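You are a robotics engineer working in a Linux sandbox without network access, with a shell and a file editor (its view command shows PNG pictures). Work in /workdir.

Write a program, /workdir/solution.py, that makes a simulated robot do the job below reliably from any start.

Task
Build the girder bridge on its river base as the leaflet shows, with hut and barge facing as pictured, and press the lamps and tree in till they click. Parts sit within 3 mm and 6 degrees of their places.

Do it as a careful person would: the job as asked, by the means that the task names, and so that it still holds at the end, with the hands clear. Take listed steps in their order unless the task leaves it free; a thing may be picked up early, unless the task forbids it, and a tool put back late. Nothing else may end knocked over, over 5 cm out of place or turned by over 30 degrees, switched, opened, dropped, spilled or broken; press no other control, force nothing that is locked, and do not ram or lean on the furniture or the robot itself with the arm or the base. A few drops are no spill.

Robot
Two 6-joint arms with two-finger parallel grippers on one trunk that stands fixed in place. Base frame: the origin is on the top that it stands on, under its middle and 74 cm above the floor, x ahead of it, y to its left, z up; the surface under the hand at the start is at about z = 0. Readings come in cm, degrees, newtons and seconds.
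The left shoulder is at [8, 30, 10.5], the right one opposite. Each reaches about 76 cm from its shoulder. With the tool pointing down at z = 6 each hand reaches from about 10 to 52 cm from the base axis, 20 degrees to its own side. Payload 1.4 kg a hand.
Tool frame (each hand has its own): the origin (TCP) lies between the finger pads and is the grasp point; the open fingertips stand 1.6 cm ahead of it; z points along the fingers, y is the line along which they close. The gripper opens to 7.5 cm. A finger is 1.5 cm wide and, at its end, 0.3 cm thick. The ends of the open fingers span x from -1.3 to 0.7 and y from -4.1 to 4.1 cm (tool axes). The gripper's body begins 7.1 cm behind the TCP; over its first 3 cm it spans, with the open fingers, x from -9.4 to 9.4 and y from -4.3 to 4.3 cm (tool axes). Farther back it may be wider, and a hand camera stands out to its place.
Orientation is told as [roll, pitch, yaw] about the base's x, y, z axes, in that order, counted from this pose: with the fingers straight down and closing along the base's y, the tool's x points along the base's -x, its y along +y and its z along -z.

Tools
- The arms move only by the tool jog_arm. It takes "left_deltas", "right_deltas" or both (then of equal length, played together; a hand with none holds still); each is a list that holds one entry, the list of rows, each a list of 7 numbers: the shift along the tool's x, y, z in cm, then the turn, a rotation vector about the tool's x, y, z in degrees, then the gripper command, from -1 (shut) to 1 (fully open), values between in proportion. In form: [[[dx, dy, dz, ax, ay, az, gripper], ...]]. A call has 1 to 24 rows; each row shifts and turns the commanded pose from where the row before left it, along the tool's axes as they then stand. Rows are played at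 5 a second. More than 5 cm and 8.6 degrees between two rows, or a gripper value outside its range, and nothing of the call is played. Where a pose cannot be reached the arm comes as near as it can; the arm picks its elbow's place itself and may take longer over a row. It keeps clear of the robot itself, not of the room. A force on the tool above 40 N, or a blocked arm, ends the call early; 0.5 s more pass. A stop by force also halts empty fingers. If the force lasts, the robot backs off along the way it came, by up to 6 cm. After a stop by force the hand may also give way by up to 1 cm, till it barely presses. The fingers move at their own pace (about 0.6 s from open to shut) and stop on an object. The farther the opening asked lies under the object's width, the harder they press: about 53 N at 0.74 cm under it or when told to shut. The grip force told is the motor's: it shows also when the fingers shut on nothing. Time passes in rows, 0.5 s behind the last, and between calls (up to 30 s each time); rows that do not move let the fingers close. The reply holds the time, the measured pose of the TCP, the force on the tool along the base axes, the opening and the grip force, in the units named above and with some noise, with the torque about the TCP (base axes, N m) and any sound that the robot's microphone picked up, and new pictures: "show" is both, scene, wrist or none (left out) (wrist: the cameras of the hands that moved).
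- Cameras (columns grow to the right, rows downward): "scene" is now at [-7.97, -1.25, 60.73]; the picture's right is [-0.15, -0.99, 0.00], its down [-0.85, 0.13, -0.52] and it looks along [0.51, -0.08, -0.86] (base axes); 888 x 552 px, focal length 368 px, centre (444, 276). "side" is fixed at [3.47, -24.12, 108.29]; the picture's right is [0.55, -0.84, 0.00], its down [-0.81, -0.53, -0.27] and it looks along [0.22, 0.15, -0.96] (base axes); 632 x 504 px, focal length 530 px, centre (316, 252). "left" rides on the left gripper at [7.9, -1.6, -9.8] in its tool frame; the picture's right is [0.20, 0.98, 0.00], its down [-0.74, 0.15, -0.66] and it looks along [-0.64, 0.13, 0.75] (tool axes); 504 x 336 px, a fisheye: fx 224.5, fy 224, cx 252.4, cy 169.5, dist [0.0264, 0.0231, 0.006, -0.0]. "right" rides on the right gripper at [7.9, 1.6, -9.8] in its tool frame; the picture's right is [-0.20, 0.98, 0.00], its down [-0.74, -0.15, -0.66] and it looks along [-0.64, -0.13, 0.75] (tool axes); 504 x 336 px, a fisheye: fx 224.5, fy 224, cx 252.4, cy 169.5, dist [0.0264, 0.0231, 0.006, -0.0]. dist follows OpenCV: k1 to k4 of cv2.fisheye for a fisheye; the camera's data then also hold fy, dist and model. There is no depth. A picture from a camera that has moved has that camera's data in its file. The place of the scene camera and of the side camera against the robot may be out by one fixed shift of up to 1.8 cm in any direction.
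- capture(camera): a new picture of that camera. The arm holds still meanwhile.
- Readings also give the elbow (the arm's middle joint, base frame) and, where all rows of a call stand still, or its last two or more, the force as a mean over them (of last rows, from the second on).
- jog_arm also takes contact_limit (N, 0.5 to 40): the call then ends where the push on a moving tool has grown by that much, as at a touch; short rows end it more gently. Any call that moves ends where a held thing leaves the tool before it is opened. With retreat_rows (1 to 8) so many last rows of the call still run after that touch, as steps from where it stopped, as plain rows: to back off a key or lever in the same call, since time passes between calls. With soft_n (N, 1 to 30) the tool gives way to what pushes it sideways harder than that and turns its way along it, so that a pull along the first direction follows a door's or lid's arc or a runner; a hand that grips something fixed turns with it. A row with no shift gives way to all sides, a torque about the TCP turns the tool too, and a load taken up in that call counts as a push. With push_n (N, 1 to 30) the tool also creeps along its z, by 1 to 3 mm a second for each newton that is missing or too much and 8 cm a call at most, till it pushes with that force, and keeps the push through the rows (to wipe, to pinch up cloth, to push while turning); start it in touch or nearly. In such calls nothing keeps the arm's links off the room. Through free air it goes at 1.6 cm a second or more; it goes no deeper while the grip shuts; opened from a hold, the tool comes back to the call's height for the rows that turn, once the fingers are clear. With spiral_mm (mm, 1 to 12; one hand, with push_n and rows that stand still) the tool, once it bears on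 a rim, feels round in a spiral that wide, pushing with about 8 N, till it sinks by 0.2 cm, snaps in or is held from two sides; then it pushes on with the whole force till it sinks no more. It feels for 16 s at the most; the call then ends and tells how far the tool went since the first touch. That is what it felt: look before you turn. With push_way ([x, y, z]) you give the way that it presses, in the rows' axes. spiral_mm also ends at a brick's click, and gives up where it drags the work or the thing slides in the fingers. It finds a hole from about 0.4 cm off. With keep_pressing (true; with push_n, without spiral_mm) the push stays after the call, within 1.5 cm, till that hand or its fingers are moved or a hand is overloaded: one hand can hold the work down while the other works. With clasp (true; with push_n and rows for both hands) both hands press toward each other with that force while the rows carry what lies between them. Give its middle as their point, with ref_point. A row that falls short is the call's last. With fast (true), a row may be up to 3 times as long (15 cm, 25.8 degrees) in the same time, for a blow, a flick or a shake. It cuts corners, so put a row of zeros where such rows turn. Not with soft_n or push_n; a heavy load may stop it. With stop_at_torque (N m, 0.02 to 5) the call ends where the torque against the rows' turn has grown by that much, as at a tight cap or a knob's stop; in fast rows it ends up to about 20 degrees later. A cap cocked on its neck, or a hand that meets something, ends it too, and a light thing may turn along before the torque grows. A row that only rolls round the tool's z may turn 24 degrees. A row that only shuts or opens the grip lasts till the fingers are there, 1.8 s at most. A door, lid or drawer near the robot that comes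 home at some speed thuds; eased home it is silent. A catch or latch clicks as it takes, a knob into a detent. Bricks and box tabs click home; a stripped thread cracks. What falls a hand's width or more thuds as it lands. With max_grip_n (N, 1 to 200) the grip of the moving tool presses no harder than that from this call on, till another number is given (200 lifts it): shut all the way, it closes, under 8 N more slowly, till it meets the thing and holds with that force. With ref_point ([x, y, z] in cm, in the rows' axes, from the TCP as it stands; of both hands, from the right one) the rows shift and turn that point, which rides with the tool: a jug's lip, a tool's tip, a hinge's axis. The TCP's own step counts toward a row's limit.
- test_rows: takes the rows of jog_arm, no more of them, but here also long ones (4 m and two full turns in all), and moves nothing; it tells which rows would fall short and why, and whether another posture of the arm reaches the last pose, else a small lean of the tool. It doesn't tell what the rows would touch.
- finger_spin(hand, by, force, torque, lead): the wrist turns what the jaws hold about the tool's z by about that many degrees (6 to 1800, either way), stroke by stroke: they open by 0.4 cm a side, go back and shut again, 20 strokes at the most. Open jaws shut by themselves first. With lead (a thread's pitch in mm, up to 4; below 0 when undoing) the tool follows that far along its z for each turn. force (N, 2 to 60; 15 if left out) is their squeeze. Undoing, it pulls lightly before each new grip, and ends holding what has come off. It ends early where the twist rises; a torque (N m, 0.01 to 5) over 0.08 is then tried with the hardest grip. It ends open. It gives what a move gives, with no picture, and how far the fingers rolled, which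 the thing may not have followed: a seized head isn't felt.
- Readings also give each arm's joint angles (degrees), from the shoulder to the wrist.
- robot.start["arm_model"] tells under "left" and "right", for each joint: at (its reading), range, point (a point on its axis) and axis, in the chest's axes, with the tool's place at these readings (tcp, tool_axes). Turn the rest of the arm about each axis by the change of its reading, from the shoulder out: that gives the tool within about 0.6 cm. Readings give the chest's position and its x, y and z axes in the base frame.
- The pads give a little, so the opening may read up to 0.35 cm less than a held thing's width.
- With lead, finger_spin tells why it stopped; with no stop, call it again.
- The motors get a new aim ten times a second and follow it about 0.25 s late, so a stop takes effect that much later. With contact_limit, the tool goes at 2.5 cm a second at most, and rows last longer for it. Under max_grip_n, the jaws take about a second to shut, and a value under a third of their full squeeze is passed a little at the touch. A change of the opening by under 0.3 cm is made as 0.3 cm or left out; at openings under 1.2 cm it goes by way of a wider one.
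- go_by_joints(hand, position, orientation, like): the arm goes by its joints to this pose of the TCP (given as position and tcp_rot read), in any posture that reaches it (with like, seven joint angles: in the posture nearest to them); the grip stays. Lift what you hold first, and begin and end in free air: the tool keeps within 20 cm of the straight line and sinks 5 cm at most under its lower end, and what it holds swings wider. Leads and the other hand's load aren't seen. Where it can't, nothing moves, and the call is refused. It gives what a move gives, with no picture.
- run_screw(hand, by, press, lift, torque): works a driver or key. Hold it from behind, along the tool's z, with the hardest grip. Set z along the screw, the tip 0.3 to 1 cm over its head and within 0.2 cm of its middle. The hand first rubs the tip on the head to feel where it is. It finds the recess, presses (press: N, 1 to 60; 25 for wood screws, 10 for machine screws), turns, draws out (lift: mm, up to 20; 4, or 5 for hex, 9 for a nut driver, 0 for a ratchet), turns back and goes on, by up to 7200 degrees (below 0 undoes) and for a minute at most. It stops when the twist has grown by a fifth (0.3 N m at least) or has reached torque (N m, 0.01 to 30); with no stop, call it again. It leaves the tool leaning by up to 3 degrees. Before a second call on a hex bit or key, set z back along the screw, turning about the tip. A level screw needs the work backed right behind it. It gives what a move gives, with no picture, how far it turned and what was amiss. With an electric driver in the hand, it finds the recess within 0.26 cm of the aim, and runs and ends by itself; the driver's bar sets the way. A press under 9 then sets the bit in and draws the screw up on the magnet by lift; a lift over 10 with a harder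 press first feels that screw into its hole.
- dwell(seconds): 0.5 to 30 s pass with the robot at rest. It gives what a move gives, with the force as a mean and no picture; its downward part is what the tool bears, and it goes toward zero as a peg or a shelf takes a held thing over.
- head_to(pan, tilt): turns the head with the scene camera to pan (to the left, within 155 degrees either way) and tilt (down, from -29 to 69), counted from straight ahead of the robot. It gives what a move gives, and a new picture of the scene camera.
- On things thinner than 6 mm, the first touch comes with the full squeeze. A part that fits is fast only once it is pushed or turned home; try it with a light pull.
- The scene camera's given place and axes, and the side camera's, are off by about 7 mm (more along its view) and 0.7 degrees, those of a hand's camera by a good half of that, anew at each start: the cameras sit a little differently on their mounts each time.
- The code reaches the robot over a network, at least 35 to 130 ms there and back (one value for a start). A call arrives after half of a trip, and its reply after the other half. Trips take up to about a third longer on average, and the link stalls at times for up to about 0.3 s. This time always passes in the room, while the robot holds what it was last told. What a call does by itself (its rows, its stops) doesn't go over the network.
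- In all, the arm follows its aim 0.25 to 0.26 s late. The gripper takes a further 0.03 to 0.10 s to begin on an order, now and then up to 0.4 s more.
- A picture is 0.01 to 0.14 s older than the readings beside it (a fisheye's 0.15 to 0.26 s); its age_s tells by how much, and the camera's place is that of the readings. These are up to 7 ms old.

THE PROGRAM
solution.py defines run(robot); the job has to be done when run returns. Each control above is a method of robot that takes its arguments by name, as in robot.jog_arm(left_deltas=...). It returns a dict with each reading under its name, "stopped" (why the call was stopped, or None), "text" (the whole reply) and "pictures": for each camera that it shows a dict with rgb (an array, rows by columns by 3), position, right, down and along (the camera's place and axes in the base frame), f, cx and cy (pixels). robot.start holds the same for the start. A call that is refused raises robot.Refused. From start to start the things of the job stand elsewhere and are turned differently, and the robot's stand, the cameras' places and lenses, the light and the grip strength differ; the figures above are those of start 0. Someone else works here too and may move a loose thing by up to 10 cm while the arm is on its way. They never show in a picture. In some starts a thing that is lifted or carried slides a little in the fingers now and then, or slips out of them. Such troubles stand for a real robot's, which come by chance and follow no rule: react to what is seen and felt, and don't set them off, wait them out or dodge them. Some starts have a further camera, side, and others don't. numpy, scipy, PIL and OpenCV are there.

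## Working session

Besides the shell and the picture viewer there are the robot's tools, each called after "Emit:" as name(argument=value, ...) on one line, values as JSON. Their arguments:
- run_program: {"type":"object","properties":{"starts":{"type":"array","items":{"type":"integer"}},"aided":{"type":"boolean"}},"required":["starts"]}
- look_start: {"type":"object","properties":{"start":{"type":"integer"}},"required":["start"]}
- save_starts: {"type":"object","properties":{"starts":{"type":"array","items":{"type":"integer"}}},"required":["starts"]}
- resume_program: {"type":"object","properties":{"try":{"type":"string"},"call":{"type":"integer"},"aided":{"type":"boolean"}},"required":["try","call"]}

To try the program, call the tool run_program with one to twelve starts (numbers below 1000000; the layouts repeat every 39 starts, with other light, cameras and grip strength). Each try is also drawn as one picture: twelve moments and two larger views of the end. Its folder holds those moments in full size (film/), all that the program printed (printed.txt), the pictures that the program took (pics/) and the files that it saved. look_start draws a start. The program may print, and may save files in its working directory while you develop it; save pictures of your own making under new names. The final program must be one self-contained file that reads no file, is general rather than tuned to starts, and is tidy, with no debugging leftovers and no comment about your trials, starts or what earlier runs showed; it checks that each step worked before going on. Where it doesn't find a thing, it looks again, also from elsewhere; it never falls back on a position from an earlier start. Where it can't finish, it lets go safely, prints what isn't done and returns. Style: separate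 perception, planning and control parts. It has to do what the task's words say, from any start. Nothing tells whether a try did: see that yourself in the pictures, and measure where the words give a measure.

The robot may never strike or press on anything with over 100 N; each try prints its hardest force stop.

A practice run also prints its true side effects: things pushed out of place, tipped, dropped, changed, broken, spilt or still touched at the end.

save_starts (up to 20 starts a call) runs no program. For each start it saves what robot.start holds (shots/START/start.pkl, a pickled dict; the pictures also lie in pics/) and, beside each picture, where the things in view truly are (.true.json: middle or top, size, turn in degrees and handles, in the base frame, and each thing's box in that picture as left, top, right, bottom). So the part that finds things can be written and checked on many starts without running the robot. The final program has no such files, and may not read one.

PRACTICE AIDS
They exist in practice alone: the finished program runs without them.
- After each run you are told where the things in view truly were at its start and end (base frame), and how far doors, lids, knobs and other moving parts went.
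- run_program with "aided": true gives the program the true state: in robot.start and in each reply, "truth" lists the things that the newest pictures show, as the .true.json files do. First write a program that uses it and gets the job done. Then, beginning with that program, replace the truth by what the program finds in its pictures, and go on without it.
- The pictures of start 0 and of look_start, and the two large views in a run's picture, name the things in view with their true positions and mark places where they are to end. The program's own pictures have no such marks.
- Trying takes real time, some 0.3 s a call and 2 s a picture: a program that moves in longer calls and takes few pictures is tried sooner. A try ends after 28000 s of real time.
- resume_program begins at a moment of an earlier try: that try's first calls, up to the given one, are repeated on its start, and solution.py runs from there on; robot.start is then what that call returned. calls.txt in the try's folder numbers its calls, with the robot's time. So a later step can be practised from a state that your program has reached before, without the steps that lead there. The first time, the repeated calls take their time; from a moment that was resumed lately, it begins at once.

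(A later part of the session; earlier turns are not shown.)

Emit:
run_program(starts=[1,4,8,20,26,36], aided=true)

```text
start 1: the program ran to its end; ended at 210 s after 262 calls; force stops 0; side effects: none; picture: runs/005_start1/film.png
truly, at the start (base frame, cm): stone abutment middle [28.8, -41.2, 4.4], turned -172.0 degrees; pier footing middle [47.7, -30.0, 2.2], turned 107.0 degrees; brick pier middle [42.0, -19.8, 3.8], turned -168.0 degrees; stone abutment middle [34.2, -31.5, 5.3], turned 167.0 degrees; pier footing middle [56.4, -34.9, 1.3], turned 85.0 degrees; brick pier middle [23.3, -28.4, 3.8], turned -4.0 degrees; track deck middle [26.7, 20.0, 1.6], turned -87.0 degrees; straight girder middle [25.7, 40.2, 2.5], turned -90.0 degrees; straight girder middle [37.1, 40.2, 2.5], turned -90.0 degrees; track deck middle [26.7, 5.0, 1.6], turned -90.0 degrees; bowed girder middle [29.5, 40.2, 3.1], turned -90.0 degrees; bowed girder middle [40.9, 40.2, 3.1], turned -90.0 degrees; track deck middle [23.4, -13.6, 1.6], turned -160.0 degrees; straight girder middle [33.3, 40.2, 2.5], turned -90.0 degrees; straight girder middle [44.7, 40.2, 2.5], turned -90.0 degrees; lineside hut middle [15.5, 13.0, 2.1], turned -161.0 degrees
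truly, at the end (base frame, cm): stone abutment middle [28.8, -41.2, 4.4], turned -172.0 degrees; pier footing middle [47.7, -30.0, 2.2], turned 107.0 degrees; brick pier middle [42.0, -19.8, 3.8], turned -168.0 degrees; stone abutment middle [34.2, -31.5, 5.3], turned 167.0 degrees; pier footing middle [56.4, -34.9, 1.3], turned 85.0 degrees; brick pier middle [23.3, -28.4, 3.8], turned -4.0 degrees; track deck middle [26.7, 20.0, 1.6], turned -87.0 degrees; straight girder middle [25.7, 40.2, 2.5], turned -90.0 degrees; straight girder middle [37.1, 40.2, 2.5], turned -90.0 degrees; track deck middle [26.7, 5.0, 1.6], turned -90.0 degrees; bowed girder middle [29.5, 40.2, 3.1], turned -90.0 degrees; bowed girder middle [40.9, 40.2, 3.1], turned -90.0 degrees; track deck middle [23.4, -13.6, 1.6], turned -160.0 degrees; straight girder middle [33.3, 40.2, 2.5], turned -90.0 degrees; straight girder middle [44.7, 40.2, 2.5], turned -90.0 degrees; lineside hut middle [15.5, 13.0, 2.1], turned -161.0 degrees
[-0.3, 0.7, 0.1]
left 3 rows 1.2 1.1 err [0.07 0.01 0.02] [ 0.1  0.2 -0.3  0.3  0.1  0.3] [-0.1, -1.0, 1.4]
left 3 rows 1.3 1.1 err [-0.03 -0.03 -0.01] [-0.  -0.2  0.3 -0.2  0.1 -0.1] [4.7, 0.3, 1.1]
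left 3 rows 1.2 1.1 err [0.06 0.04 0.08] [ 0.2  0.1 -0.2  0.3  0.1  0.4] [-2.4, -0.3, -0.8]
left 3 rows 1.3 1.6 err [-0.02 -0.   -0.02] [ 0.1 -0.2  0.4 -0.3  0.1 -0.3] [3.6, 0.2, 1.6]
left 3 rows 1.2 1.2 err [0.14 0.01 0.03] [-0.   0.1 -0.2 -0.  -0.1  0.3] [1.8, 0.2, 0.5]
left 3 rows 1.2 1.1 err [ 0.06 -0.02  0.02] [-0.1  0.  -0.  -0.1 -0.2 -0.1] [1.4, 0.0, 1.0]
left 4 rows 1.5 1.4 err [-0.11 -0.05  0.04] [-0.  -0.3  0.4 -0.1 -0.  -0.3] [4.0, 0.4, 1.5]
wall 1798076964.9242446 353.5612759590149

start 4: the program ran to its end; ended at 207 s after 262 calls; force stops 0; side effects: none; picture: runs/005_start4/film.png
truly, at the start (base frame, cm): stone abutment middle [20.2, -55.2, 4.8], turned 136.0 degrees; pier footing middle [29.7, -37.6, 2.2], turned -149.0 degrees; brick pier middle [14.5, -36.5, 2.9], turned -118.0 degrees; stone abutment middle [48.8, -49.9, 5.3], turned -117.0 degrees; pier footing middle [34.0, -56.3, 1.3], turned 65.0 degrees; brick pier middle [51.9, -40.5, 3.8], turned 175.0 degrees; track deck middle [26.7, 5.0, 1.6], turned -87.0 degrees; straight girder middle [25.7, 25.2, 2.5], turned -90.0 degrees; straight girder middle [37.1, 25.2, 2.5], turned -90.0 degrees; track deck middle [24.1, -6.0, 1.6], turned 167.0 degrees; bowed girder middle [29.5, 25.2, 3.1], turned -90.0 degrees; bowed girder middle [40.9, 25.2, 3.1], turned -90.0 degrees; track deck middle [26.8, -28.3, 1.6], turned 162.0 degrees; straight girder middle [33.3, 25.2, 2.5], turned -90.0 degrees; straight girder middle [44.7, 25.2, 2.5], turned -90.0 degrees; lineside hut middle [10.5, -2.1, 2.1], turned -100.0 degrees
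truly, at the end (base frame, cm): stone abutment middle [20.2, -55.2, 4.8], turned 136.0 degrees; pier footing middle [29.7, -37.6, 2.2], turned -149.0 degrees; brick pier middle [14.5, -36.5, 2.9], turned -118.0 degrees; stone abutment middle [48.8, -49.9, 5.3], turned -117.0 degrees; pier footing middle [34.0, -56.3, 1.3], turned 65.0 degrees; brick pier middle [51.9, -40.5, 3.8], turned 175.0 degrees; track deck middle [26.7, 5.0, 1.6], turned -87.0 degrees; straight girder middle [25.7, 25.2, 2.5], turned -90.0 degrees; straight girder middle [37.1, 25.2, 2.5], turned -90.0 degrees; track deck middle [24.1, -6.0, 1.6], turned 167.0 degrees; bowed girder middle [29.5, 25.2, 3.1], turned -90.0 degrees; bowed girder middle [40.9, 25.2, 3.1], turned -90.0 degrees; track deck middle [26.8, -28.3, 1.6], turned 162.0 degrees; straight girder middle [33.3, 25.2, 2.5], turned -90.0 degrees; straight girder middle [44.7, 25.2, 2.5], turned -90.0 degrees; lineside hut middle [10.5, -2.1, 2.1], turned -100.0 degrees
ight 3 rows 1.3 0.9 err [ 0.07 -0.02 -0.04] [-0.1  0.2 -0.2  0.1  0.1 -0.3] [-3.1, -3.0, -2.4]
right 3 rows 1.3 0.9 err [-0.07 -0.   -0.12] [ 0.  -0.2  0.5 -0.3 -0.  -0. ] [0.0, -1.0, -0.6]
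right 3 rows 1.3 1.1 err [-0.05 -0.02  0.07] [ 0.  -0.  -0.2  0.2 -0.   0.3] [1.5, 1.7, 0.5]
right 3 rows 1.2 0.9 err [-0.01  0.01  0.04] [ 0.  -0.   0.   0.   0.1  0.1] [-1.2, 0.3, -0.8]
right 3 rows 1.2 1.1 err [ 0.1   0.01 -0.04] [-0.2  0.1 -0.2  0.  -0.1 -0.2] [2.9, 2.7, 2.5]
right 3 rows 1.2 1.2 err [0.02 0.03 0.09] [ 0.  -0.  -0.1  0.   0.1 -0. ] [-3.4, -2.9, -2.1]
right 2 rows 1.0 1.0 err [ 0.02 -0.01 -0.04] [ 0.  -0.   0.2 -0.1  0.2 -0.4] [0.7, 1.3, 1.1]
wall 1798076939.7868266 329.2213816642761

start 8: the program ran to its end; ended at 233 s after 262 calls; force stops 0; side effects: none; picture: runs/005_start8/film.png
truly, at the start (base frame, cm): stone abutment middle [18.2, -19.2, 4.8], turned 101.0 degrees; pier footing middle [62.3, -14.2, 1.3], turned 170.0 degrees; brick pier middle [27.1, -31.7, 2.9], turned -75.0 degrees; stone abutment middle [28.0, 5.2, 5.3], turned 73.0 degrees; pier footing middle [45.3, -16.1, 2.2], turned 104.0 degrees; brick pier middle [29.9, -5.4, 3.8], turned 26.0 degrees; track deck middle [18.0, 37.7, 1.2], turned 173.0 degrees; straight girder middle [25.7, 50.2, 2.5], turned -90.0 degrees; straight girder middle [37.1, 50.2, 2.5], turned -90.0 degrees; track deck middle [11.2, 15.5, 0.7], turned -114.0 degrees; bowed girder middle [29.5, 50.2, 3.1], turned -90.0 degrees; bowed girder middle [40.9, 50.2, 3.1], turned -90.0 degrees; track deck middle [13.3, -0.9, 0.7], turned -101.0 degrees; straight girder middle [33.3, 50.2, 2.5], turned -90.0 degrees; straight girder middle [44.7, 50.2, 2.5], turned -90.0 degrees; lineside hut middle [43.5, 65.4, 2.1], turned 8.0 degrees
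truly, at the end (base frame, cm): stone abutment middle [18.2, -19.2, 4.8], turned 101.0 degrees; pier footing middle [62.3, -14.2, 1.3], turned 170.0 degrees; brick pier middle [27.1, -31.7, 2.9], turned -75.0 degrees; stone abutment middle [28.0, 5.2, 5.3], turned 73.0 degrees; pier footing middle [45.3, -16.1, 2.2], turned 104.0 degrees; brick pier middle [29.9, -5.4, 3.8], turned 26.0 degrees; track deck middle [18.0, 37.7, 1.2], turned 173.0 degrees; straight girder middle [25.7, 50.2, 2.5], turned -90.0 degrees; straight girder middle [37.1, 50.2, 2.5], turned -90.0 degrees; track deck middle [11.2, 15.5, 0.7], turned -114.0 degrees; bowed girder middle [29.5, 50.2, 3.1], turned -90.0 degrees; bowed girder middle [40.9, 50.2, 3.1], turned -90.0 degrees; track deck middle [13.3, -0.9, 0.7], turned -101.0 degrees; straight girder middle [33.3, 50.2, 2.5], turned -90.0 degrees; straight girder middle [44.7, 50.2, 2.5], turned -90.0 degrees; lineside hut middle [43.5, 65.4, 2.1], turned 8.0 degrees
, 0.4, 1.2]
left 3 rows 1.3 1.3 err [0.13 0.04 0.15] [ 0.   0.1 -0.5  0.2 -0.1 -0. ] [1.6, 0.5, 1.2]
left 3 rows 1.4 1.2 err [ 0.01 -0.14  0.16] [-0.1  0.1 -0.3  0.5  0.1  0.3] [-0.7, -0.8, -1.8]
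left 3 rows 1.5 1.5 err [ 0.08 -0.14  0.02] [-0.2 -0.2  0.3 -0.3 -0.   0.1] [2.6, 1.2, 2.3]
left 3 rows 1.4 1.2 err [0.1  0.05 0.13] [ 0.1  0.2 -0.5  0.3 -0.   0.1] [-4.1, -2.1, -1.9]
left 3 rows 1.6 1.4 err [-0.07 -0.03 -0.19] [ 0.  -0.3  0.9 -0.6 -0.  -0.2] [1.9, 1.0, 1.2]
left 3 rows 1.3 1.1 err [ 0.03 -0.01  0.09] [ 0.  -0.2  0.1 -0.2 -0.  -0.2] [3.9, 1.3, 1.8]
left 4 rows 1.6 1.7 err [-0.11 -0.03  0.05] [ 0.  -0.3  0.3  0.1  0.2 -0.1] [3.4, 0.4, 2.1]
wall 1798076991.9167736 381.39411067962646

start 20: the program ran to its end; ended at 218 s after 263 calls; force stops 0; side effects: none; picture: runs/005_start20/film.png
truly, at the start (base frame, cm): stone abutment middle [56.1, -34.1, 4.4], turned -110.0 degrees; pier footing middle [37.0, -43.5, 2.2], turned 126.0 degrees; brick pier middle [14.6, -24.9, 2.9], turned -168.0 degrees; stone abutment middle [55.9, -47.6, 4.4], turned 40.0 degrees; pier footing middle [44.0, -29.8, 2.2], turned -69.0 degrees; brick pier middle [24.7, -37.9, 3.8], turned -58.0 degrees; track deck middle [17.1, 9.0, 1.2], turned 35.0 degrees; straight girder middle [25.7, 30.2, 2.5], turned -90.0 degrees; straight girder middle [37.1, 30.2, 2.5], turned -90.0 degrees; track deck middle [26.7, -5.0, 1.6], turned -90.0 degrees; bowed girder middle [29.5, 30.2, 3.1], turned -90.0 degrees; bowed girder middle [40.9, 30.2, 3.1], turned -90.0 degrees; track deck middle [26.9, -22.4, 1.6], turned -109.0 degrees; straight girder middle [33.3, 30.2, 2.5], turned -90.0 degrees; straight girder middle [44.7, 30.2, 2.5], turned -90.0 degrees; lineside hut middle [31.1, 16.8, 3.0], turned 171.0 degrees
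truly, at the end (base frame, cm): stone abutment middle [56.1, -34.1, 4.4], turned -110.0 degrees; pier footing middle [37.0, -43.5, 2.2], turned 126.0 degrees; brick pier middle [14.6, -24.9, 2.9], turned -168.0 degrees; stone abutment middle [55.9, -47.6, 4.4], turned 40.0 degrees; pier footing middle [44.0, -29.8, 2.2], turned -69.0 degrees; brick pier middle [24.7, -37.9, 3.8], turned -58.0 degrees; track deck middle [17.1, 9.0, 1.2], turned 35.0 degrees; straight girder middle [25.7, 30.2, 2.5], turned -90.0 degrees; straight girder middle [37.1, 30.2, 2.5], turned -90.0 degrees; track deck middle [26.7, -5.0, 1.6], turned -90.0 degrees; bowed girder middle [29.5, 30.2, 3.1], turned -90.0 degrees; bowed girder middle [40.9, 30.2, 3.1], turned -90.0 degrees; track deck middle [26.9, -22.4, 1.6], turned -109.0 degrees; straight girder middle [33.3, 30.2, 2.5], turned -90.0 degrees; straight girder middle [44.7, 30.2, 2.5], turned -90.0 degrees; lineside hut middle [31.1, 16.8, 3.0], turned 171.0 degrees
 1.0]
right 3 rows 1.2 1.6 err [-0.01 -0.04 -0.07] [-0.1 -0.2  0.4 -0.3 -0.1  0.1] [3.2, 1.0, 1.8]
right 3 rows 1.4 1.4 err [0.13 0.04 0.01] [ 0.   0.1 -0.2 -0.1  0.1 -0. ] [4.1, 1.2, 1.3]
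right 3 rows 1.2 1.2 err [-0.06  0.02  0.11] [ 0.1 -0.1 -0.2  0.3 -0.1  0.4] [2.1, 0.8, 1.0]
right 3 rows 1.2 1.0 err [ 0.05 -0.15  0.03] [-0.2 -0.   0.   0.1  0.  -0. ] [1.1, 0.9, 0.9]
right 3 rows 1.2 1.1 err [ 0.1  -0.04 -0.05] [-0.1  0.2 -0.1 -0.1  0.  -0.1] [1.7, 1.1, 1.0]
right 3 rows 1.2 1.0 err [0.02 0.02 0.07] [ 0.1  0.2 -0.5  0.4  0.  -0. ] [-0.6, -0.3, -0.7]
right 5 rows 1.6 1.4 err [-0.02 -0.04  0.05] [-0.1 -0.1  0.1 -0.1 -0.2 -0.5] [-3.7, -0.6, -1.8]
wall 1798076962.4787536 351.8864336013794

start 26: the program ran to its end; ended at 228 s after 262 calls; force stops 0; side effects: none; picture: runs/005_start26/film.png
truly, at the start (base frame, cm): stone abutment middle [27.4, 8.5, 5.3], turned -19.0 degrees; pier footing middle [63.2, -3.3, 1.3], turned -22.0 degrees; brick pier middle [18.2, -11.0, 2.9], turned -88.0 degrees; stone abutment middle [48.5, -14.1, 5.3], turned 108.0 degrees; pier footing middle [18.8, -4.5, 1.8], turned 93.0 degrees; brick pier middle [19.9, -23.1, 2.9], turned -85.0 degrees; track deck middle [18.6, 53.8, 1.3], turned 64.0 degrees; straight girder middle [25.7, 60.2, 2.5], turned -90.0 degrees; straight girder middle [37.1, 60.2, 2.5], turned -90.0 degrees; track deck middle [18.9, 38.5, 1.3], turned 73.0 degrees; bowed girder middle [29.5, 60.2, 3.1], turned -90.0 degrees; bowed girder middle [40.9, 60.2, 3.1], turned -90.0 degrees; track deck middle [14.0, 5.7, 0.7], turned -63.0 degrees; straight girder middle [33.3, 60.2, 2.5], turned -90.0 degrees; straight girder middle [44.7, 60.2, 2.5], turned -90.0 degrees; lineside hut middle [64.2, 54.6, 2.1], turned 11.0 degrees
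truly, at the end (base frame, cm): stone abutment middle [27.4, 8.5, 5.3], turned -19.0 degrees; pier footing middle [63.2, -3.3, 1.3], turned -22.0 degrees; brick pier middle [18.2, -11.0, 2.9], turned -88.0 degrees; stone abutment middle [48.5, -14.1, 5.3], turned 108.0 degrees; pier footing middle [18.8, -4.5, 1.8], turned 93.0 degrees; brick pier middle [19.9, -23.1, 2.9], turned -85.0 degrees; track deck middle [18.6, 53.8, 1.3], turned 64.0 degrees; straight girder middle [25.7, 60.2, 2.5], turned -90.0 degrees; straight girder middle [37.1, 60.2, 2.5], turned -90.0 degrees; track deck middle [18.9, 38.5, 1.3], turned 73.0 degrees; bowed girder middle [29.5, 60.2, 3.1], turned -90.0 degrees; bowed girder middle [40.9, 60.2, 3.1], turned -90.0 degrees; track deck middle [14.0, 5.7, 0.7], turned -63.0 degrees; straight girder middle [33.3, 60.2, 2.5], turned -90.0 degrees; straight girder middle [44.7, 60.2, 2.5], turned -90.0 degrees; lineside hut middle [64.2, 54.6, 2.1], turned 11.0 degrees
2, -2.0]
left 3 rows 1.3 1.1 err [-0.03  0.03 -0.02] [ 0.1  0.1 -0.   0.1  0.   0.3] [-2.8, -0.4, -0.7]
left 3 rows 1.3 0.9 err [-0.04  0.01 -0.07] [ 0.1 -0.2  0.4 -0.3  0.   0. ] [2.2, 1.3, 1.0]
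left 3 rows 1.3 1.1 err [ 0.02 -0.05  0.04] [-0.  -0.  -0.  -0.   0.   0.3] [3.6, 0.9, 0.8]
left 3 rows 1.4 1.2 err [-0.06 -0.   -0.01] [-0.  -0.   0.1  0.1  0.   0. ] [-4.3, -1.1, -2.1]
left 3 rows 1.4 1.2 err [0.08 0.06 0.04] [ 0.1  0.1 -0.2 -0.  -0.1 -0.2] [1.7, 1.1, 0.9]
left 3 rows 1.3 1.2 err [ 0.11 -0.09  0.08] [-0.1  0.1 -0.2 -0.  -0.1  0.2] [3.5, 1.6, 1.0]
left 2 rows 1.1 1.0 err [0.02 0.08 0.03] [ 0.2  0.2 -0.2  0.2  0.1  0.2] [-1.3, -1.4, -1.5]
wall 1798076976.4802327 338.34319496154785

start 36: the program ran to its end; ended at 208 s after 262 calls; force stops 0; side effects: none; picture: runs/005_start36/film.png
truly, at the start (base frame, cm): stone abutment middle [33.7, -50.1, 5.3], turned 12.0 degrees; pier footing middle [28.8, -37.3, 2.2], turned -84.0 degrees; brick pier middle [37.2, -40.3, 3.8], turned -170.0 degrees; stone abutment middle [42.8, -54.2, 5.3], turned 2.0 degrees; pier footing middle [53.1, -56.1, 2.0], turned -54.0 degrees; brick pier middle [29.5, -23.7, 3.8], turned 46.0 degrees; track deck middle [16.9, 9.7, 1.2], turned 175.0 degrees; straight girder middle [25.7, 20.2, 2.5], turned -90.0 degrees; straight girder middle [37.1, 20.2, 2.5], turned -90.0 degrees; track deck middle [16.0, 0.2, 1.1], turned -176.0 degrees; bowed girder middle [29.5, 20.2, 3.1], turned -90.0 degrees; bowed girder middle [40.9, 20.2, 3.1], turned -90.0 degrees; track deck middle [12.8, -57.1, 0.7], turned 18.0 degrees; straight girder middle [33.3, 20.2, 2.5], turned -90.0 degrees; straight girder middle [44.7, 20.2, 2.5], turned -90.0 degrees; lineside hut middle [30.4, -16.0, 3.0], turned -144.0 degrees
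truly, at the end (base frame, cm): stone abutment middle [33.7, -50.1, 5.3], turned 12.0 degrees; pier footing middle [28.8, -37.3, 2.2], turned -84.0 degrees; brick pier middle [37.2, -40.3, 3.8], turned -170.0 degrees; stone abutment middle [42.8, -54.2, 5.3], turned 2.0 degrees; pier footing middle [53.1, -56.1, 2.0], turned -54.0 degrees; brick pier middle [29.5, -23.7, 3.8], turned 46.0 degrees; track deck middle [16.9, 9.7, 1.2], turned 175.0 degrees; straight girder middle [25.7, 20.2, 2.5], turned -90.0 degrees; straight girder middle [37.1, 20.2, 2.5], turned -90.0 degrees; track deck middle [16.0, 0.2, 1.1], turned -176.0 degrees; bowed girder middle [29.5, 20.2, 3.1], turned -90.0 degrees; bowed girder middle [40.9, 20.2, 3.1], turned -90.0 degrees; track deck middle [12.8, -57.1, 0.7], turned 18.0 degrees; straight girder middle [33.3, 20.2, 2.5], turned -90.0 degrees; straight girder middle [44.7, 20.2, 2.5], turned -90.0 degrees; lineside hut middle [30.4, -16.0, 3.0], turned -144.0 degrees
-1.5]
right 3 rows 1.3 1.1 err [-0.03  0.01 -0.11] [ 0.1  0.   0.2 -0.1  0.1  0.2] [0.6, 1.0, 0.7]
right 3 rows 1.4 1.1 err [ 0.01 -0.03  0.01] [-0.  -0.2  0.1 -0.  -0.  -0.3] [-2.5, -2.2, -2.2]
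right 3 rows 1.2 1.0 err [ 0.04 -0.04  0.01] [-0.   0.2 -0.2  0.2  0.1  0.2] [3.6, 1.9, 1.1]
right 3 rows 1.2 1.0 err [ 0.05 -0.04  0.03] [-0.1  0.1 -0.2  0.2 -0.   0. ] [1.5, 1.3, 1.0]
right 3 rows 1.2 1.6 err [-0.06 -0.1  -0.04] [-0.1 -0.4  0.5 -0.2 -0.  -0.2] [1.9, 2.0, 0.6]
right 3 rows 1.3 1.3 err [0.03 0.01 0.09] [-0.  -0.1 -0.1 -0.   0.1  0.1] [2.3, 1.9, 1.8]
right 2 rows 1.1 1.1 err [ 0.02  0.08 -0.05] [ 0.1 -0.1  0.3 -0.3  0.1 -0.1] [1.7, 1.3, 0.8]
wall 1798076973.6767898 334.0521912574768
```

```bash
cd /workdir; grep wall runs/005*/printed.txt
```

```text
runs/005_start1/printed.txt:wall 1798076611.3629696
runs/005_start1/printed.txt:wall 1798076964.9242446 353.5612759590149
runs/005_start20/printed.txt:wall 1798076610.5923207
runs/005_start20/printed.txt:wall 1798076962.4787536 351.8864336013794
runs/005_start26/printed.txt:wall 1798076638.1370382
runs/005_start26/printed.txt:wall 1798076976.4802327 338.34319496154785
runs/005_start36/printed.txt:wall 1798076639.6245995
runs/005_start36/printed.txt:wall 1798076973.6767898 334.0521912574768
runs/005_start4/printed.txt:wall 1798076610.565446
runs/005_start4/printed.txt:wall 1798076939.7868266 329.2213816642761
runs/005_start8/printed.txt:wall 1798076610.5226638
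runs/005_start8/printed.txt:wall 1798076991.9167736 381.39411067962646
```

```bash
cd /workdir && ls . dev src runs && cat src/a_geom.py src/c_view.py
```

```text
.:
dev
pics
runs
shots
solution.py
src
start0
surv.py
v

dev:
ba.py
cal.pkl
cam0.py
crops.py
env0.py
ex0.py
kin0.py
mock0.py
pm.py
run1.py
run2.py
sheet.py
t1.py
t2.py
t3.py
t4.py

runs:
003_start0
004_start1
004_start5
005_start1
005_start20
005_start26
005_start36
005_start4
005_start8

src:
a_geom.py
c_view.py
"""Builds the girder bridge kit with two arms.

The file has five parts: geometry, the description of kit and robot, perception, planning and control.
Lengths are in cm, angles in radians, and poses are 4x4 matrices in the robot's base frame.
"""
import itertools
import math
import os

os.environ.setdefault("OPENBLAS_NUM_THREADS", "1")

import cv2
import numpy as np
from scipy.spatial import ConvexHull

cv2.setNumThreads(1)
RANDOM = np.random.default_rng(0)
DEG = math.pi / 180
HANDS = ("left", "right")


# ======================================================================================================
# Geometry
# ======================================================================================================

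def frame(rotation=None, origin=(0, 0, 0)):
    pose = np.eye(4)
    if rotation is not None:
        pose[:3, :3] = rotation
    pose[:3, 3] = origin
    return pose


def shift(x=0.0, y=0.0, z=0.0):
    return frame(None, (x, y, z))


def turn(axis, angle):
    """Rotation about coordinate axis 0, 1 or 2 as a pose; an array of angles gives an array of poses."""
    angle = np.asarray(angle, float)
    pose = np.zeros(angle.shape + (4, 4))
    i, j = (axis + 1) % 3, (axis + 2) % 3
    pose[..., axis, axis] = pose[..., 3, 3] = 1
    pose[..., i, i] = pose[..., j, j] = np.cos(angle)
    pose[..., j, i] = np.sin(angle)
    pose[..., i, j] = -pose[..., j, i]
    return pose


def inverse(pose):
    result = np.zeros_like(pose)
    result[..., :3, :3] = np.swapaxes(pose[..., :3, :3], -1, -2)
    result[..., :3, 3:] = -result[..., :3, :3] @ pose[..., :3, 3:]
    result[..., 3, 3] = 1
    return result


def apply(pose, points):
    points = np.asarray(points, float)
    if pose.ndim == 2:
        return points @ pose[:3, :3].T + pose[:3, 3]
    return points @ np.swapaxes(pose[..., :3, :3], -1, -2) + pose[..., None, :3, 3]


def twist(vector):
    """The pose for a shift and a rotation vector, given as six numbers."""
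    return frame(cv2.Rodrigues(np.array(vector[3:], float))[0], vector[:3])


def untwist(pose):
    return np.concatenate([pose[:3, 3], cv2.Rodrigues(np.ascontiguousarray(pose[:3, :3]))[0].ravel()])


def unit(vectors):
    vectors = np.asarray(vectors, float)
    return vectors / (np.linalg.norm(vectors, axis=-1, keepdims=True) + 1e-12)


def lattice(*axes):
    return np.array(list(itertools.product(*axes)), float)


class Solid:
    """A convex piece of a thing, possibly with convex pockets cut into it and another paint on its level faces."""

    def __init__(self, points, paint, level_paint=None, pockets=()):
        self.points, self.pockets = np.asarray(points, float), list(pockets)
        equations = ConvexHull(self.points).equations
        same = np.abs(equations[:, None] - equations).max(axis=2) < 1e-6
        self.planes = equations[~np.tril(same, -1).any(axis=1)]
        level = np.abs(self.planes[:, 2]) > 0.999
        self.paints = np.where(level, PAINT[level_paint or paint], PAINT[paint])
        on_plane = (np.abs(self.points @ self.planes[:, :3].T + self.planes[:, 3]) < 1e-6).astype(int)
        self.edges = np.argwhere(np.triu(on_plane @ on_plane.T >= 2, 1))
        shared = on_plane[self.edges[:, 0]] * on_plane[self.edges[:, 1]]
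        self.edge_normals = self.planes[np.argsort(-shared, axis=1)[:, :2], :3]


def block(x, y, z, paint, level_paint=None, pockets=()):
    """A box; each extent is a pair of limits or a width about zero."""
    limits = [(-e / 2, e / 2) if np.isscalar(e) else e for e in (x, y, z)]
    return Solid(lattice(*limits), paint, level_paint, pockets)


def about(middle, width):
    return middle - width / 2, middle + width / 2


def lathe(profile, paint, at=(0, 0), pockets=(), sides=12):
    """A round piece from (radius, height) pairs."""
    angles = np.arange(sides) * 2 * math.pi / sides
    swell = math.pi / sides / math.sin(math.pi / sides)
    return Solid([(at[0] + swell * r * math.cos(a), at[1] + swell * r * math.sin(a), z)
                  for r, z in profile for a in angles], paint, None, pockets)


class Shape:
    """A rigid set of solids."""

    def __init__(self, solids):
        self.solids = solids
        self.pieces = solids + [pocket for solid in solids for pocket in solid.pockets]
        self.points = np.vstack([solid.points for solid in solids])
        self.low, self.high = self.points.min(axis=0), self.points.max(axis=0)
        self.centre = (self.low + self.high) / 2
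        self.radius = np.linalg.norm(self.points - self.centre, axis=1).max()
        self.edges = np.vstack([piece.points[piece.edges] for piece in self.pieces])
        self.edge_normals = np.vstack([piece.edge_normals * (piece in solids) for piece in self.pieces])


def pierce(solid, eye, rays):
    """Inverse distances at which rays (3 x n) cross the solid's planes, split into entering and leaving ones."""
    offset = solid.planes[:, :3] @ eye + solid.planes[:, 3] + 1e-9
    nearness = (solid.planes[:, :3] / -offset[:, None]).astype(np.float32) @ rays
    front = offset > 0
    return front, nearness[front], nearness[~front]


def cast(bodies, eye, rays):
    """Follows unit rays into (shape, pose) pairs: inverse distance, body, paint and upward slope of what is hit."""
    count = len(rays)
    nearness, upward = np.zeros(count, np.float32), np.zeros(count, np.float32)
    owner, paint = np.full(count, -1), np.zeros(count, int)
    rays = np.asarray(rays, np.float32)
    for number, (shape, pose) in enumerate(bodies):
        towards = apply(pose, shape.centre) - eye
        beyond = towards @ towards - shape.radius ** 2
        chosen = np.flatnonzero(rays @ towards.astype(np.float32) > (math.sqrt(beyond) if beyond > 0 else -1e9))
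        if not len(chosen):
            continue
        local_eye = (eye - pose[:3, 3]) @ pose[:3, :3]
        local_rays = pose[:3, :3].T.astype(np.float32) @ rays[chosen].T
        for solid in shape.solids:
            front, entering, leaving = pierce(solid, local_eye, local_rays)
            if not len(entering):
                continue
            enter, leave = entering.min(axis=0), leaving.max(axis=0)
            hits = np.flatnonzero((enter > leave) & (enter > nearness[chosen]))
            if not len(hits):
                continue
            faces = entering[:, hits].argmin(axis=0)
            enter, paints = enter[hits], solid.paints[front][faces]
            slopes = (solid.planes[front, :3] @ pose[2, :3])[faces]
            for pocket in solid.pockets:
                front, entering, leaving = pierce(pocket, local_eye, local_rays[:, hits])
                wall = leaving.max(axis=0)
                inside = np.flatnonzero((entering.min(axis=0, initial=1e9) >= enter) & (wall < enter))
                faces = leaving[:, inside].argmax(axis=0)
                enter[inside], paints[inside] = wall[inside], pocket.paints[~front][faces]
                slopes[inside] = -(pocket.planes[~front, :3] @ pose[2, :3])[faces]
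            seen = (enter > leave[hits]) & (enter > nearness[chosen[hits]])
            where = chosen[hits[seen]]
            nearness[where], owner[where], paint[where], upward[where] = enter[seen], number, paints[seen], slopes[seen]
    return nearness, owner, paint, upward


# ======================================================================================================
# Perception
# ======================================================================================================

class View:
    """One picture with its lens and the pose from which it was taken."""

    OPPONENT = np.array([[0.58, 0.58, 0.58], [1.2, -1.2, 0.0], [0.7, 0.7, -1.4]], np.float32)

    def __init__(self, picture):
        self.rgb = np.asarray(picture["rgb"], np.uint8)
        self.size = np.array(self.rgb.shape[1::-1])
        self.focal = np.array([picture["f"], picture.get("fy", picture["f"])], float)
        self.middle = np.array([picture["cx"], picture["cy"]], float) - 0.5
        self.fisheye = picture.get("model") == "fisheye"
        self.angles = np.linspace(0, 1.5, 1500)
        if self.fisheye:
            self.radii = self.angles * np.polyval([*picture["dist"][3::-1], 1], self.angles ** 2)
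        else:
            self.radii = np.tan(self.angles)
        left, _, right = np.linalg.svd(np.array([picture["right"], picture["down"], picture["along"]], float).T)
        self.pose = self.told_pose = frame(left @ right, picture["position"])

    @property
    def eye(self):
        return self.pose[:3, 3]

    def project(self, points):
        local = (points - self.eye) @ self.pose[:3, :3]
        off_axis = np.hypot(local[..., 0], local[..., 1]) + 1e-9
        radius = np.interp(np.arctan2(off_axis, local[..., 2]), self.angles, self.radii)
        return local[..., :2] * (radius / off_axis)[..., None] * self.focal + self.middle

    def rays(self, pixels):
        flat = (pixels - self.middle) / self.focal
        radius = np.hypot(flat[..., 0], flat[..., 1]) + 1e-9
        angle = np.interp(radius, self.radii, self.angles)
        local = np.concatenate([flat * (np.sin(angle) / radius)[..., None], np.cos(angle)[..., None]], axis=-1)
        return local @ self.pose[:3, :3].T

    def covers(self, pixels, margin=3.0):
        inside = np.all((pixels > margin) & (pixels < self.size - 1 - margin), axis=-1)
        if self.fisheye:
            inside &= np.linalg.norm(pixels - self.middle, axis=-1) < self.size[0] / 2 - margin
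        return inside

    def sample(self, pixels, blur=0.0):
        image = self.rgb.astype(np.float32)
        if blur > 0:
            image = cv2.GaussianBlur(image, (0, 0), blur)
        return cv2.remap(image, pixels.astype(np.float32), None, cv2.INTER_CUBIC, borderMode=cv2.BORDER_REPLICATE)


def shade(paint, upward):
    """The colour that a paint is expected to have on a face of that slope."""
    light = np.clip(upward, 0, 1)[..., None] ** 0.8
    return COLOURS[paint, 0] * light + COLOURS[paint, 1] * (1 - light)


class Edges:
    """The visible edges of one body in one view, and how well the picture matches each at offsets across it."""

    TAPS, REACH = 10, 16
    SMOOTH = cv2.getGaussianKernel(7, 1.35).T.astype(np.float32)

    def __init__(self, view, shape, pose, others, coarseness=1.0, most=420):
        self.step = 0.5 * coarseness
        bodies = [(shape, pose)] + list(others)
        local, along = self._spread(view, shape, pose, bodies, coarseness, most)
        self.count = len(local)
        if not self.count:
            return
        pixels = view.project(apply(pose, local))
        tangent = unit(view.project(apply(pose, local + 0.01 * along)) - pixels)
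        normal = np.stack([-tangent[:, 1], tangent[:, 0]], axis=1)
        expected, usable = self._expect(view, bodies, pixels, normal)
        self.count = int(usable.sum())
        if not self.count:
            return
        self.source, self.share = self.source[usable], self.share[usable]
        local, self.pixels, self.normal = local[usable], pixels[usable], normal[usable]
        self.match = self._compare(view, expected[usable], tangent[usable], coarseness)
        moved = view.project(apply(pose, local[:, None] + 0.01 * np.eye(3))) - self.pixels[:, None]
        slope = np.einsum("nij,nj->ni", moved, self.normal) / 0.01
        self.jacobian = np.hstack([slope, np.cross(local, slope)])
        self.weight = 1 / (1 + np.bincount(self.source)[self.source] / 14)

    def _spread(self, view, shape, pose, bodies, coarseness, most):
        """Points evenly spread over the edges that the camera can see."""
        sight = apply(inverse(pose), view.eye) - shape.edges.mean(axis=1)
        facing = np.einsum("nij,nj->ni", shape.edge_normals, sight) >= 0
        sharp = np.einsum("ni,ni->n", shape.edge_normals[:, 0], shape.edge_normals[:, 1]) < 0.8
        along = shape.edges[:, 1] - shape.edges[:, 0]
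        length = np.linalg.norm(np.cross(along, sight), axis=1) / np.sum(sight ** 2, axis=1) * view.focal[0]
        length = np.minimum(length, 900) * (facing.any(axis=1) & (sharp | ~facing.all(axis=1)))
        counts = np.floor(length / (3.0 * coarseness) + 0.4).astype(int)
        source = np.repeat(np.arange(len(counts)), counts)
        share = (np.arange(len(source)) - (np.cumsum(counts) - counts)[source] + 0.5) / counts[source]
        local = shape.edges[source, 0] + share[:, None] * along[source]
        points = apply(pose, local)
        keep = np.flatnonzero(view.covers(view.project(points), 3 * coarseness))
        sight = points[keep] - view.eye
        distance = np.linalg.norm(sight, axis=1)
        keep = keep[cast(bodies, view.eye, sight / distance[:, None])[0] * (distance - 0.03) < 1]
        if len(keep) > most:
            keep = keep[np.linspace(0, len(keep) - 1, most).astype(int)]
        self.source, self.share = source[keep], share[keep]
        return local[keep], unit(along[source[keep]])

    def _expect(self, view, bodies, pixels, normal):
        """The colour steps that the body's own edges should make along a short line across each point."""
        across = (np.arange(self.TAPS) - (self.TAPS - 1) / 2) * self.step
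        rays = view.rays(pixels[:, None] + across[:, None] * normal[:, None]).reshape(-1, 3)
        nearness, owner, paint, upward = (a.reshape(-1, self.TAPS) for a in cast(bodies, view.eye, rays))
        steps = np.diff(shade(paint, upward) @ View.OPPONENT.T, axis=1)
        distance = 1 / (nearness + 1e-6) - 0.25 * (owner == 0)
        own = np.where(distance[:, 1:] < distance[:, :-1], owner[:, 1:], owner[:, :-1]) == 0
        steps *= own[..., None]
        usable = np.linalg.norm(steps[:, self.TAPS // 2 - 1], axis=1) > 22
        padded = np.pad(steps, ((0, 0), (1, 1), (0, 0))).astype(np.float32)
        return cv2.filter2D(padded, -1, self.SMOOTH, borderType=cv2.BORDER_CONSTANT), usable

    def _compare(self, view, expected, tangent, coarseness):
        width = expected.shape[1]
        half = self.REACH + (width + 1) // 2
        across = (np.arange(2 * half) - half + 0.5) * self.step
        lines = self.pixels[:, None] + across[:, None] * self.normal[:, None]
        sideways = np.array([-1.0, 0, 1.0])[:, None, None, None] * coarseness * tangent[:, None]
        colours = view.sample((lines + sideways).reshape(-1, 2 * half, 2), 0.55 * math.sqrt(coarseness ** 2 - 1))
        steps = np.diff(colours.reshape(3, -1, 2 * half, 3).mean(axis=0) @ View.OPPONENT.T, axis=1)
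        taper = np.hanning(width + 4)[2:-2].astype(np.float32)
        windows = np.lib.stride_tricks.sliding_window_view
        product = np.einsum("nocw,nwc->no", windows(steps, width, axis=1), expected * taper[:, None])
        seen = windows(np.sum(steps ** 2, axis=2), width, axis=1) @ taper
        wanted = (np.sum(expected ** 2, axis=2) @ taper)[:, None]
        return np.maximum(product / np.sqrt(wanted * (seen + 25 + 0.05 * wanted)), 0) ** 2

    def score(self, twists, blur):
        """How well the picture agrees with each of many small moves of the body."""
        table = cv2.GaussianBlur(self.match, (0, 1), blur) * (1 + blur / 2.5) ** 0.8 if blur else self.match
        table = np.pad(table, ((0, 0), (1, 1)), constant_values=0.1)
        offsets = (twists @ self.jacobian.T / self.step + self.REACH + 1.5).astype(int)
        return table.ravel()[np.clip(offsets, 0, table.shape[1] - 1) + np.arange(self.count) * table.shape[1]] @ self.weight

    def peaks(self, move):
        """For each point: the offset in pixels of the nearest matching edge, and how far it is to be trusted."""
        aim = self.jacobian @ move / self.step + self.REACH
        before, here, after = self.match[:, :-2], self.match[:, 1:-1], self.match[:, 2:]
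        bend = np.minimum(before + after - 2 * here, -1e-6)
        place = np.arange(1, 2 * self.REACH) + np.clip((before - after) / (2 * bend), -1, 1)
        trust = ((here >= before) & (here > after)) * here / (1 + ((place - aim[:, None]) / 1.8) ** 2) ** 2
        rows, best = np.arange(self.count), trust.argmax(axis=1)
        return (place[rows, best] - self.REACH) * self.step, trust[rows, best]


class Fit:
    """A body's pose fitted to its edges in some views, starting from a guess and that guess's covariance.

    sights are (view, other bodies) pairs. The result has pose, information (what the pictures alone tell,
    in the body's axes), covariance, quality (0 to 1) and support (the number of edge points).
    """

    PIXEL_NOISE = 0.5

    def __init__(self, shape, guess, doubt, sights, levels=(1.0, 1.0), start=None, most=420):
        self.pose = guess if start is None else start
        self.information, self.covariance, self.quality, self.support = np.zeros((6, 6)), doubt, 0.0, 0
        self.pull = np.zeros(6)
        stiffness = np.linalg.inv(doubt)
        for number, level in enumerate(levels):
            found = [Edges(view, shape, self.pose, others, level, most) for view, others in sights]
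            self.edges = [edges for edges in found if edges.count]
            self.support = sum(edges.count for edges in self.edges)
            if self.support < 6:
                self.quality = 0.0
                continue
            home = untwist(inverse(self.pose) @ guess)
            searching = number == 0 or level != levels[number - 1]
            move = self._search(home, doubt * 0.3 ** number, stiffness) if searching else np.zeros(6)
            self.pose = self.pose @ twist(self._settle(move, home, stiffness))

    def _search(self, home, doubt, stiffness):
        """A narrowing random search for the move that suits the pictures best."""
        mean, spread = np.zeros(6), doubt
        for blur in (3.0, 2.2, 1.5, 1.0, 0.6):
            moves = mean + RANDOM.standard_normal((260, 6)) @ np.linalg.cholesky(spread).T
            moves[0], moves[1] = mean, 0
            scores = sum(edges.score(moves, blur) for edges in self.edges)
            scores -= 0.25 * np.sum((moves - home) @ stiffness * (moves - home), axis=1)
            best = moves[np.argsort(-scores)[:16]]
            mean = best[:5].mean(axis=0)
            spread = (best - mean).T @ (best - mean) / len(best) + 0.02 * spread
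        return best[0]

    def _settle(self, move, home, stiffness):
        """Robust least squares on the nearest matching edges."""
        for _ in range(5):
            information, pull, agreement, total = np.zeros((6, 6)), np.zeros(6), 0.0, 0.0
            for edges in self.edges:
                offsets, trust = edges.peaks(move)
                weighted = edges.jacobian.T * (trust * edges.weight / (2 * edges.step * self.PIXEL_NOISE) ** 2)
                information, pull = information + weighted @ edges.jacobian, pull + weighted @ offsets
                agreement, total = agreement + trust @ edges.weight, total + edges.weight.sum()
            self.covariance = np.linalg.inv(information + stiffness)
            move = self.covariance @ (pull + stiffness @ home)
        self.information, self.pull, self.quality = information, pull - information @ move, agreement / total
        return move


def doubt_of(shift_cm, turn_deg):
    """A covariance from standard deviations, each one number or three."""
    return np.diag(np.concatenate([np.broadcast_to(shift_cm, 3), np.broadcast_to(turn_deg, 3) * DEG]) ** 2)
```

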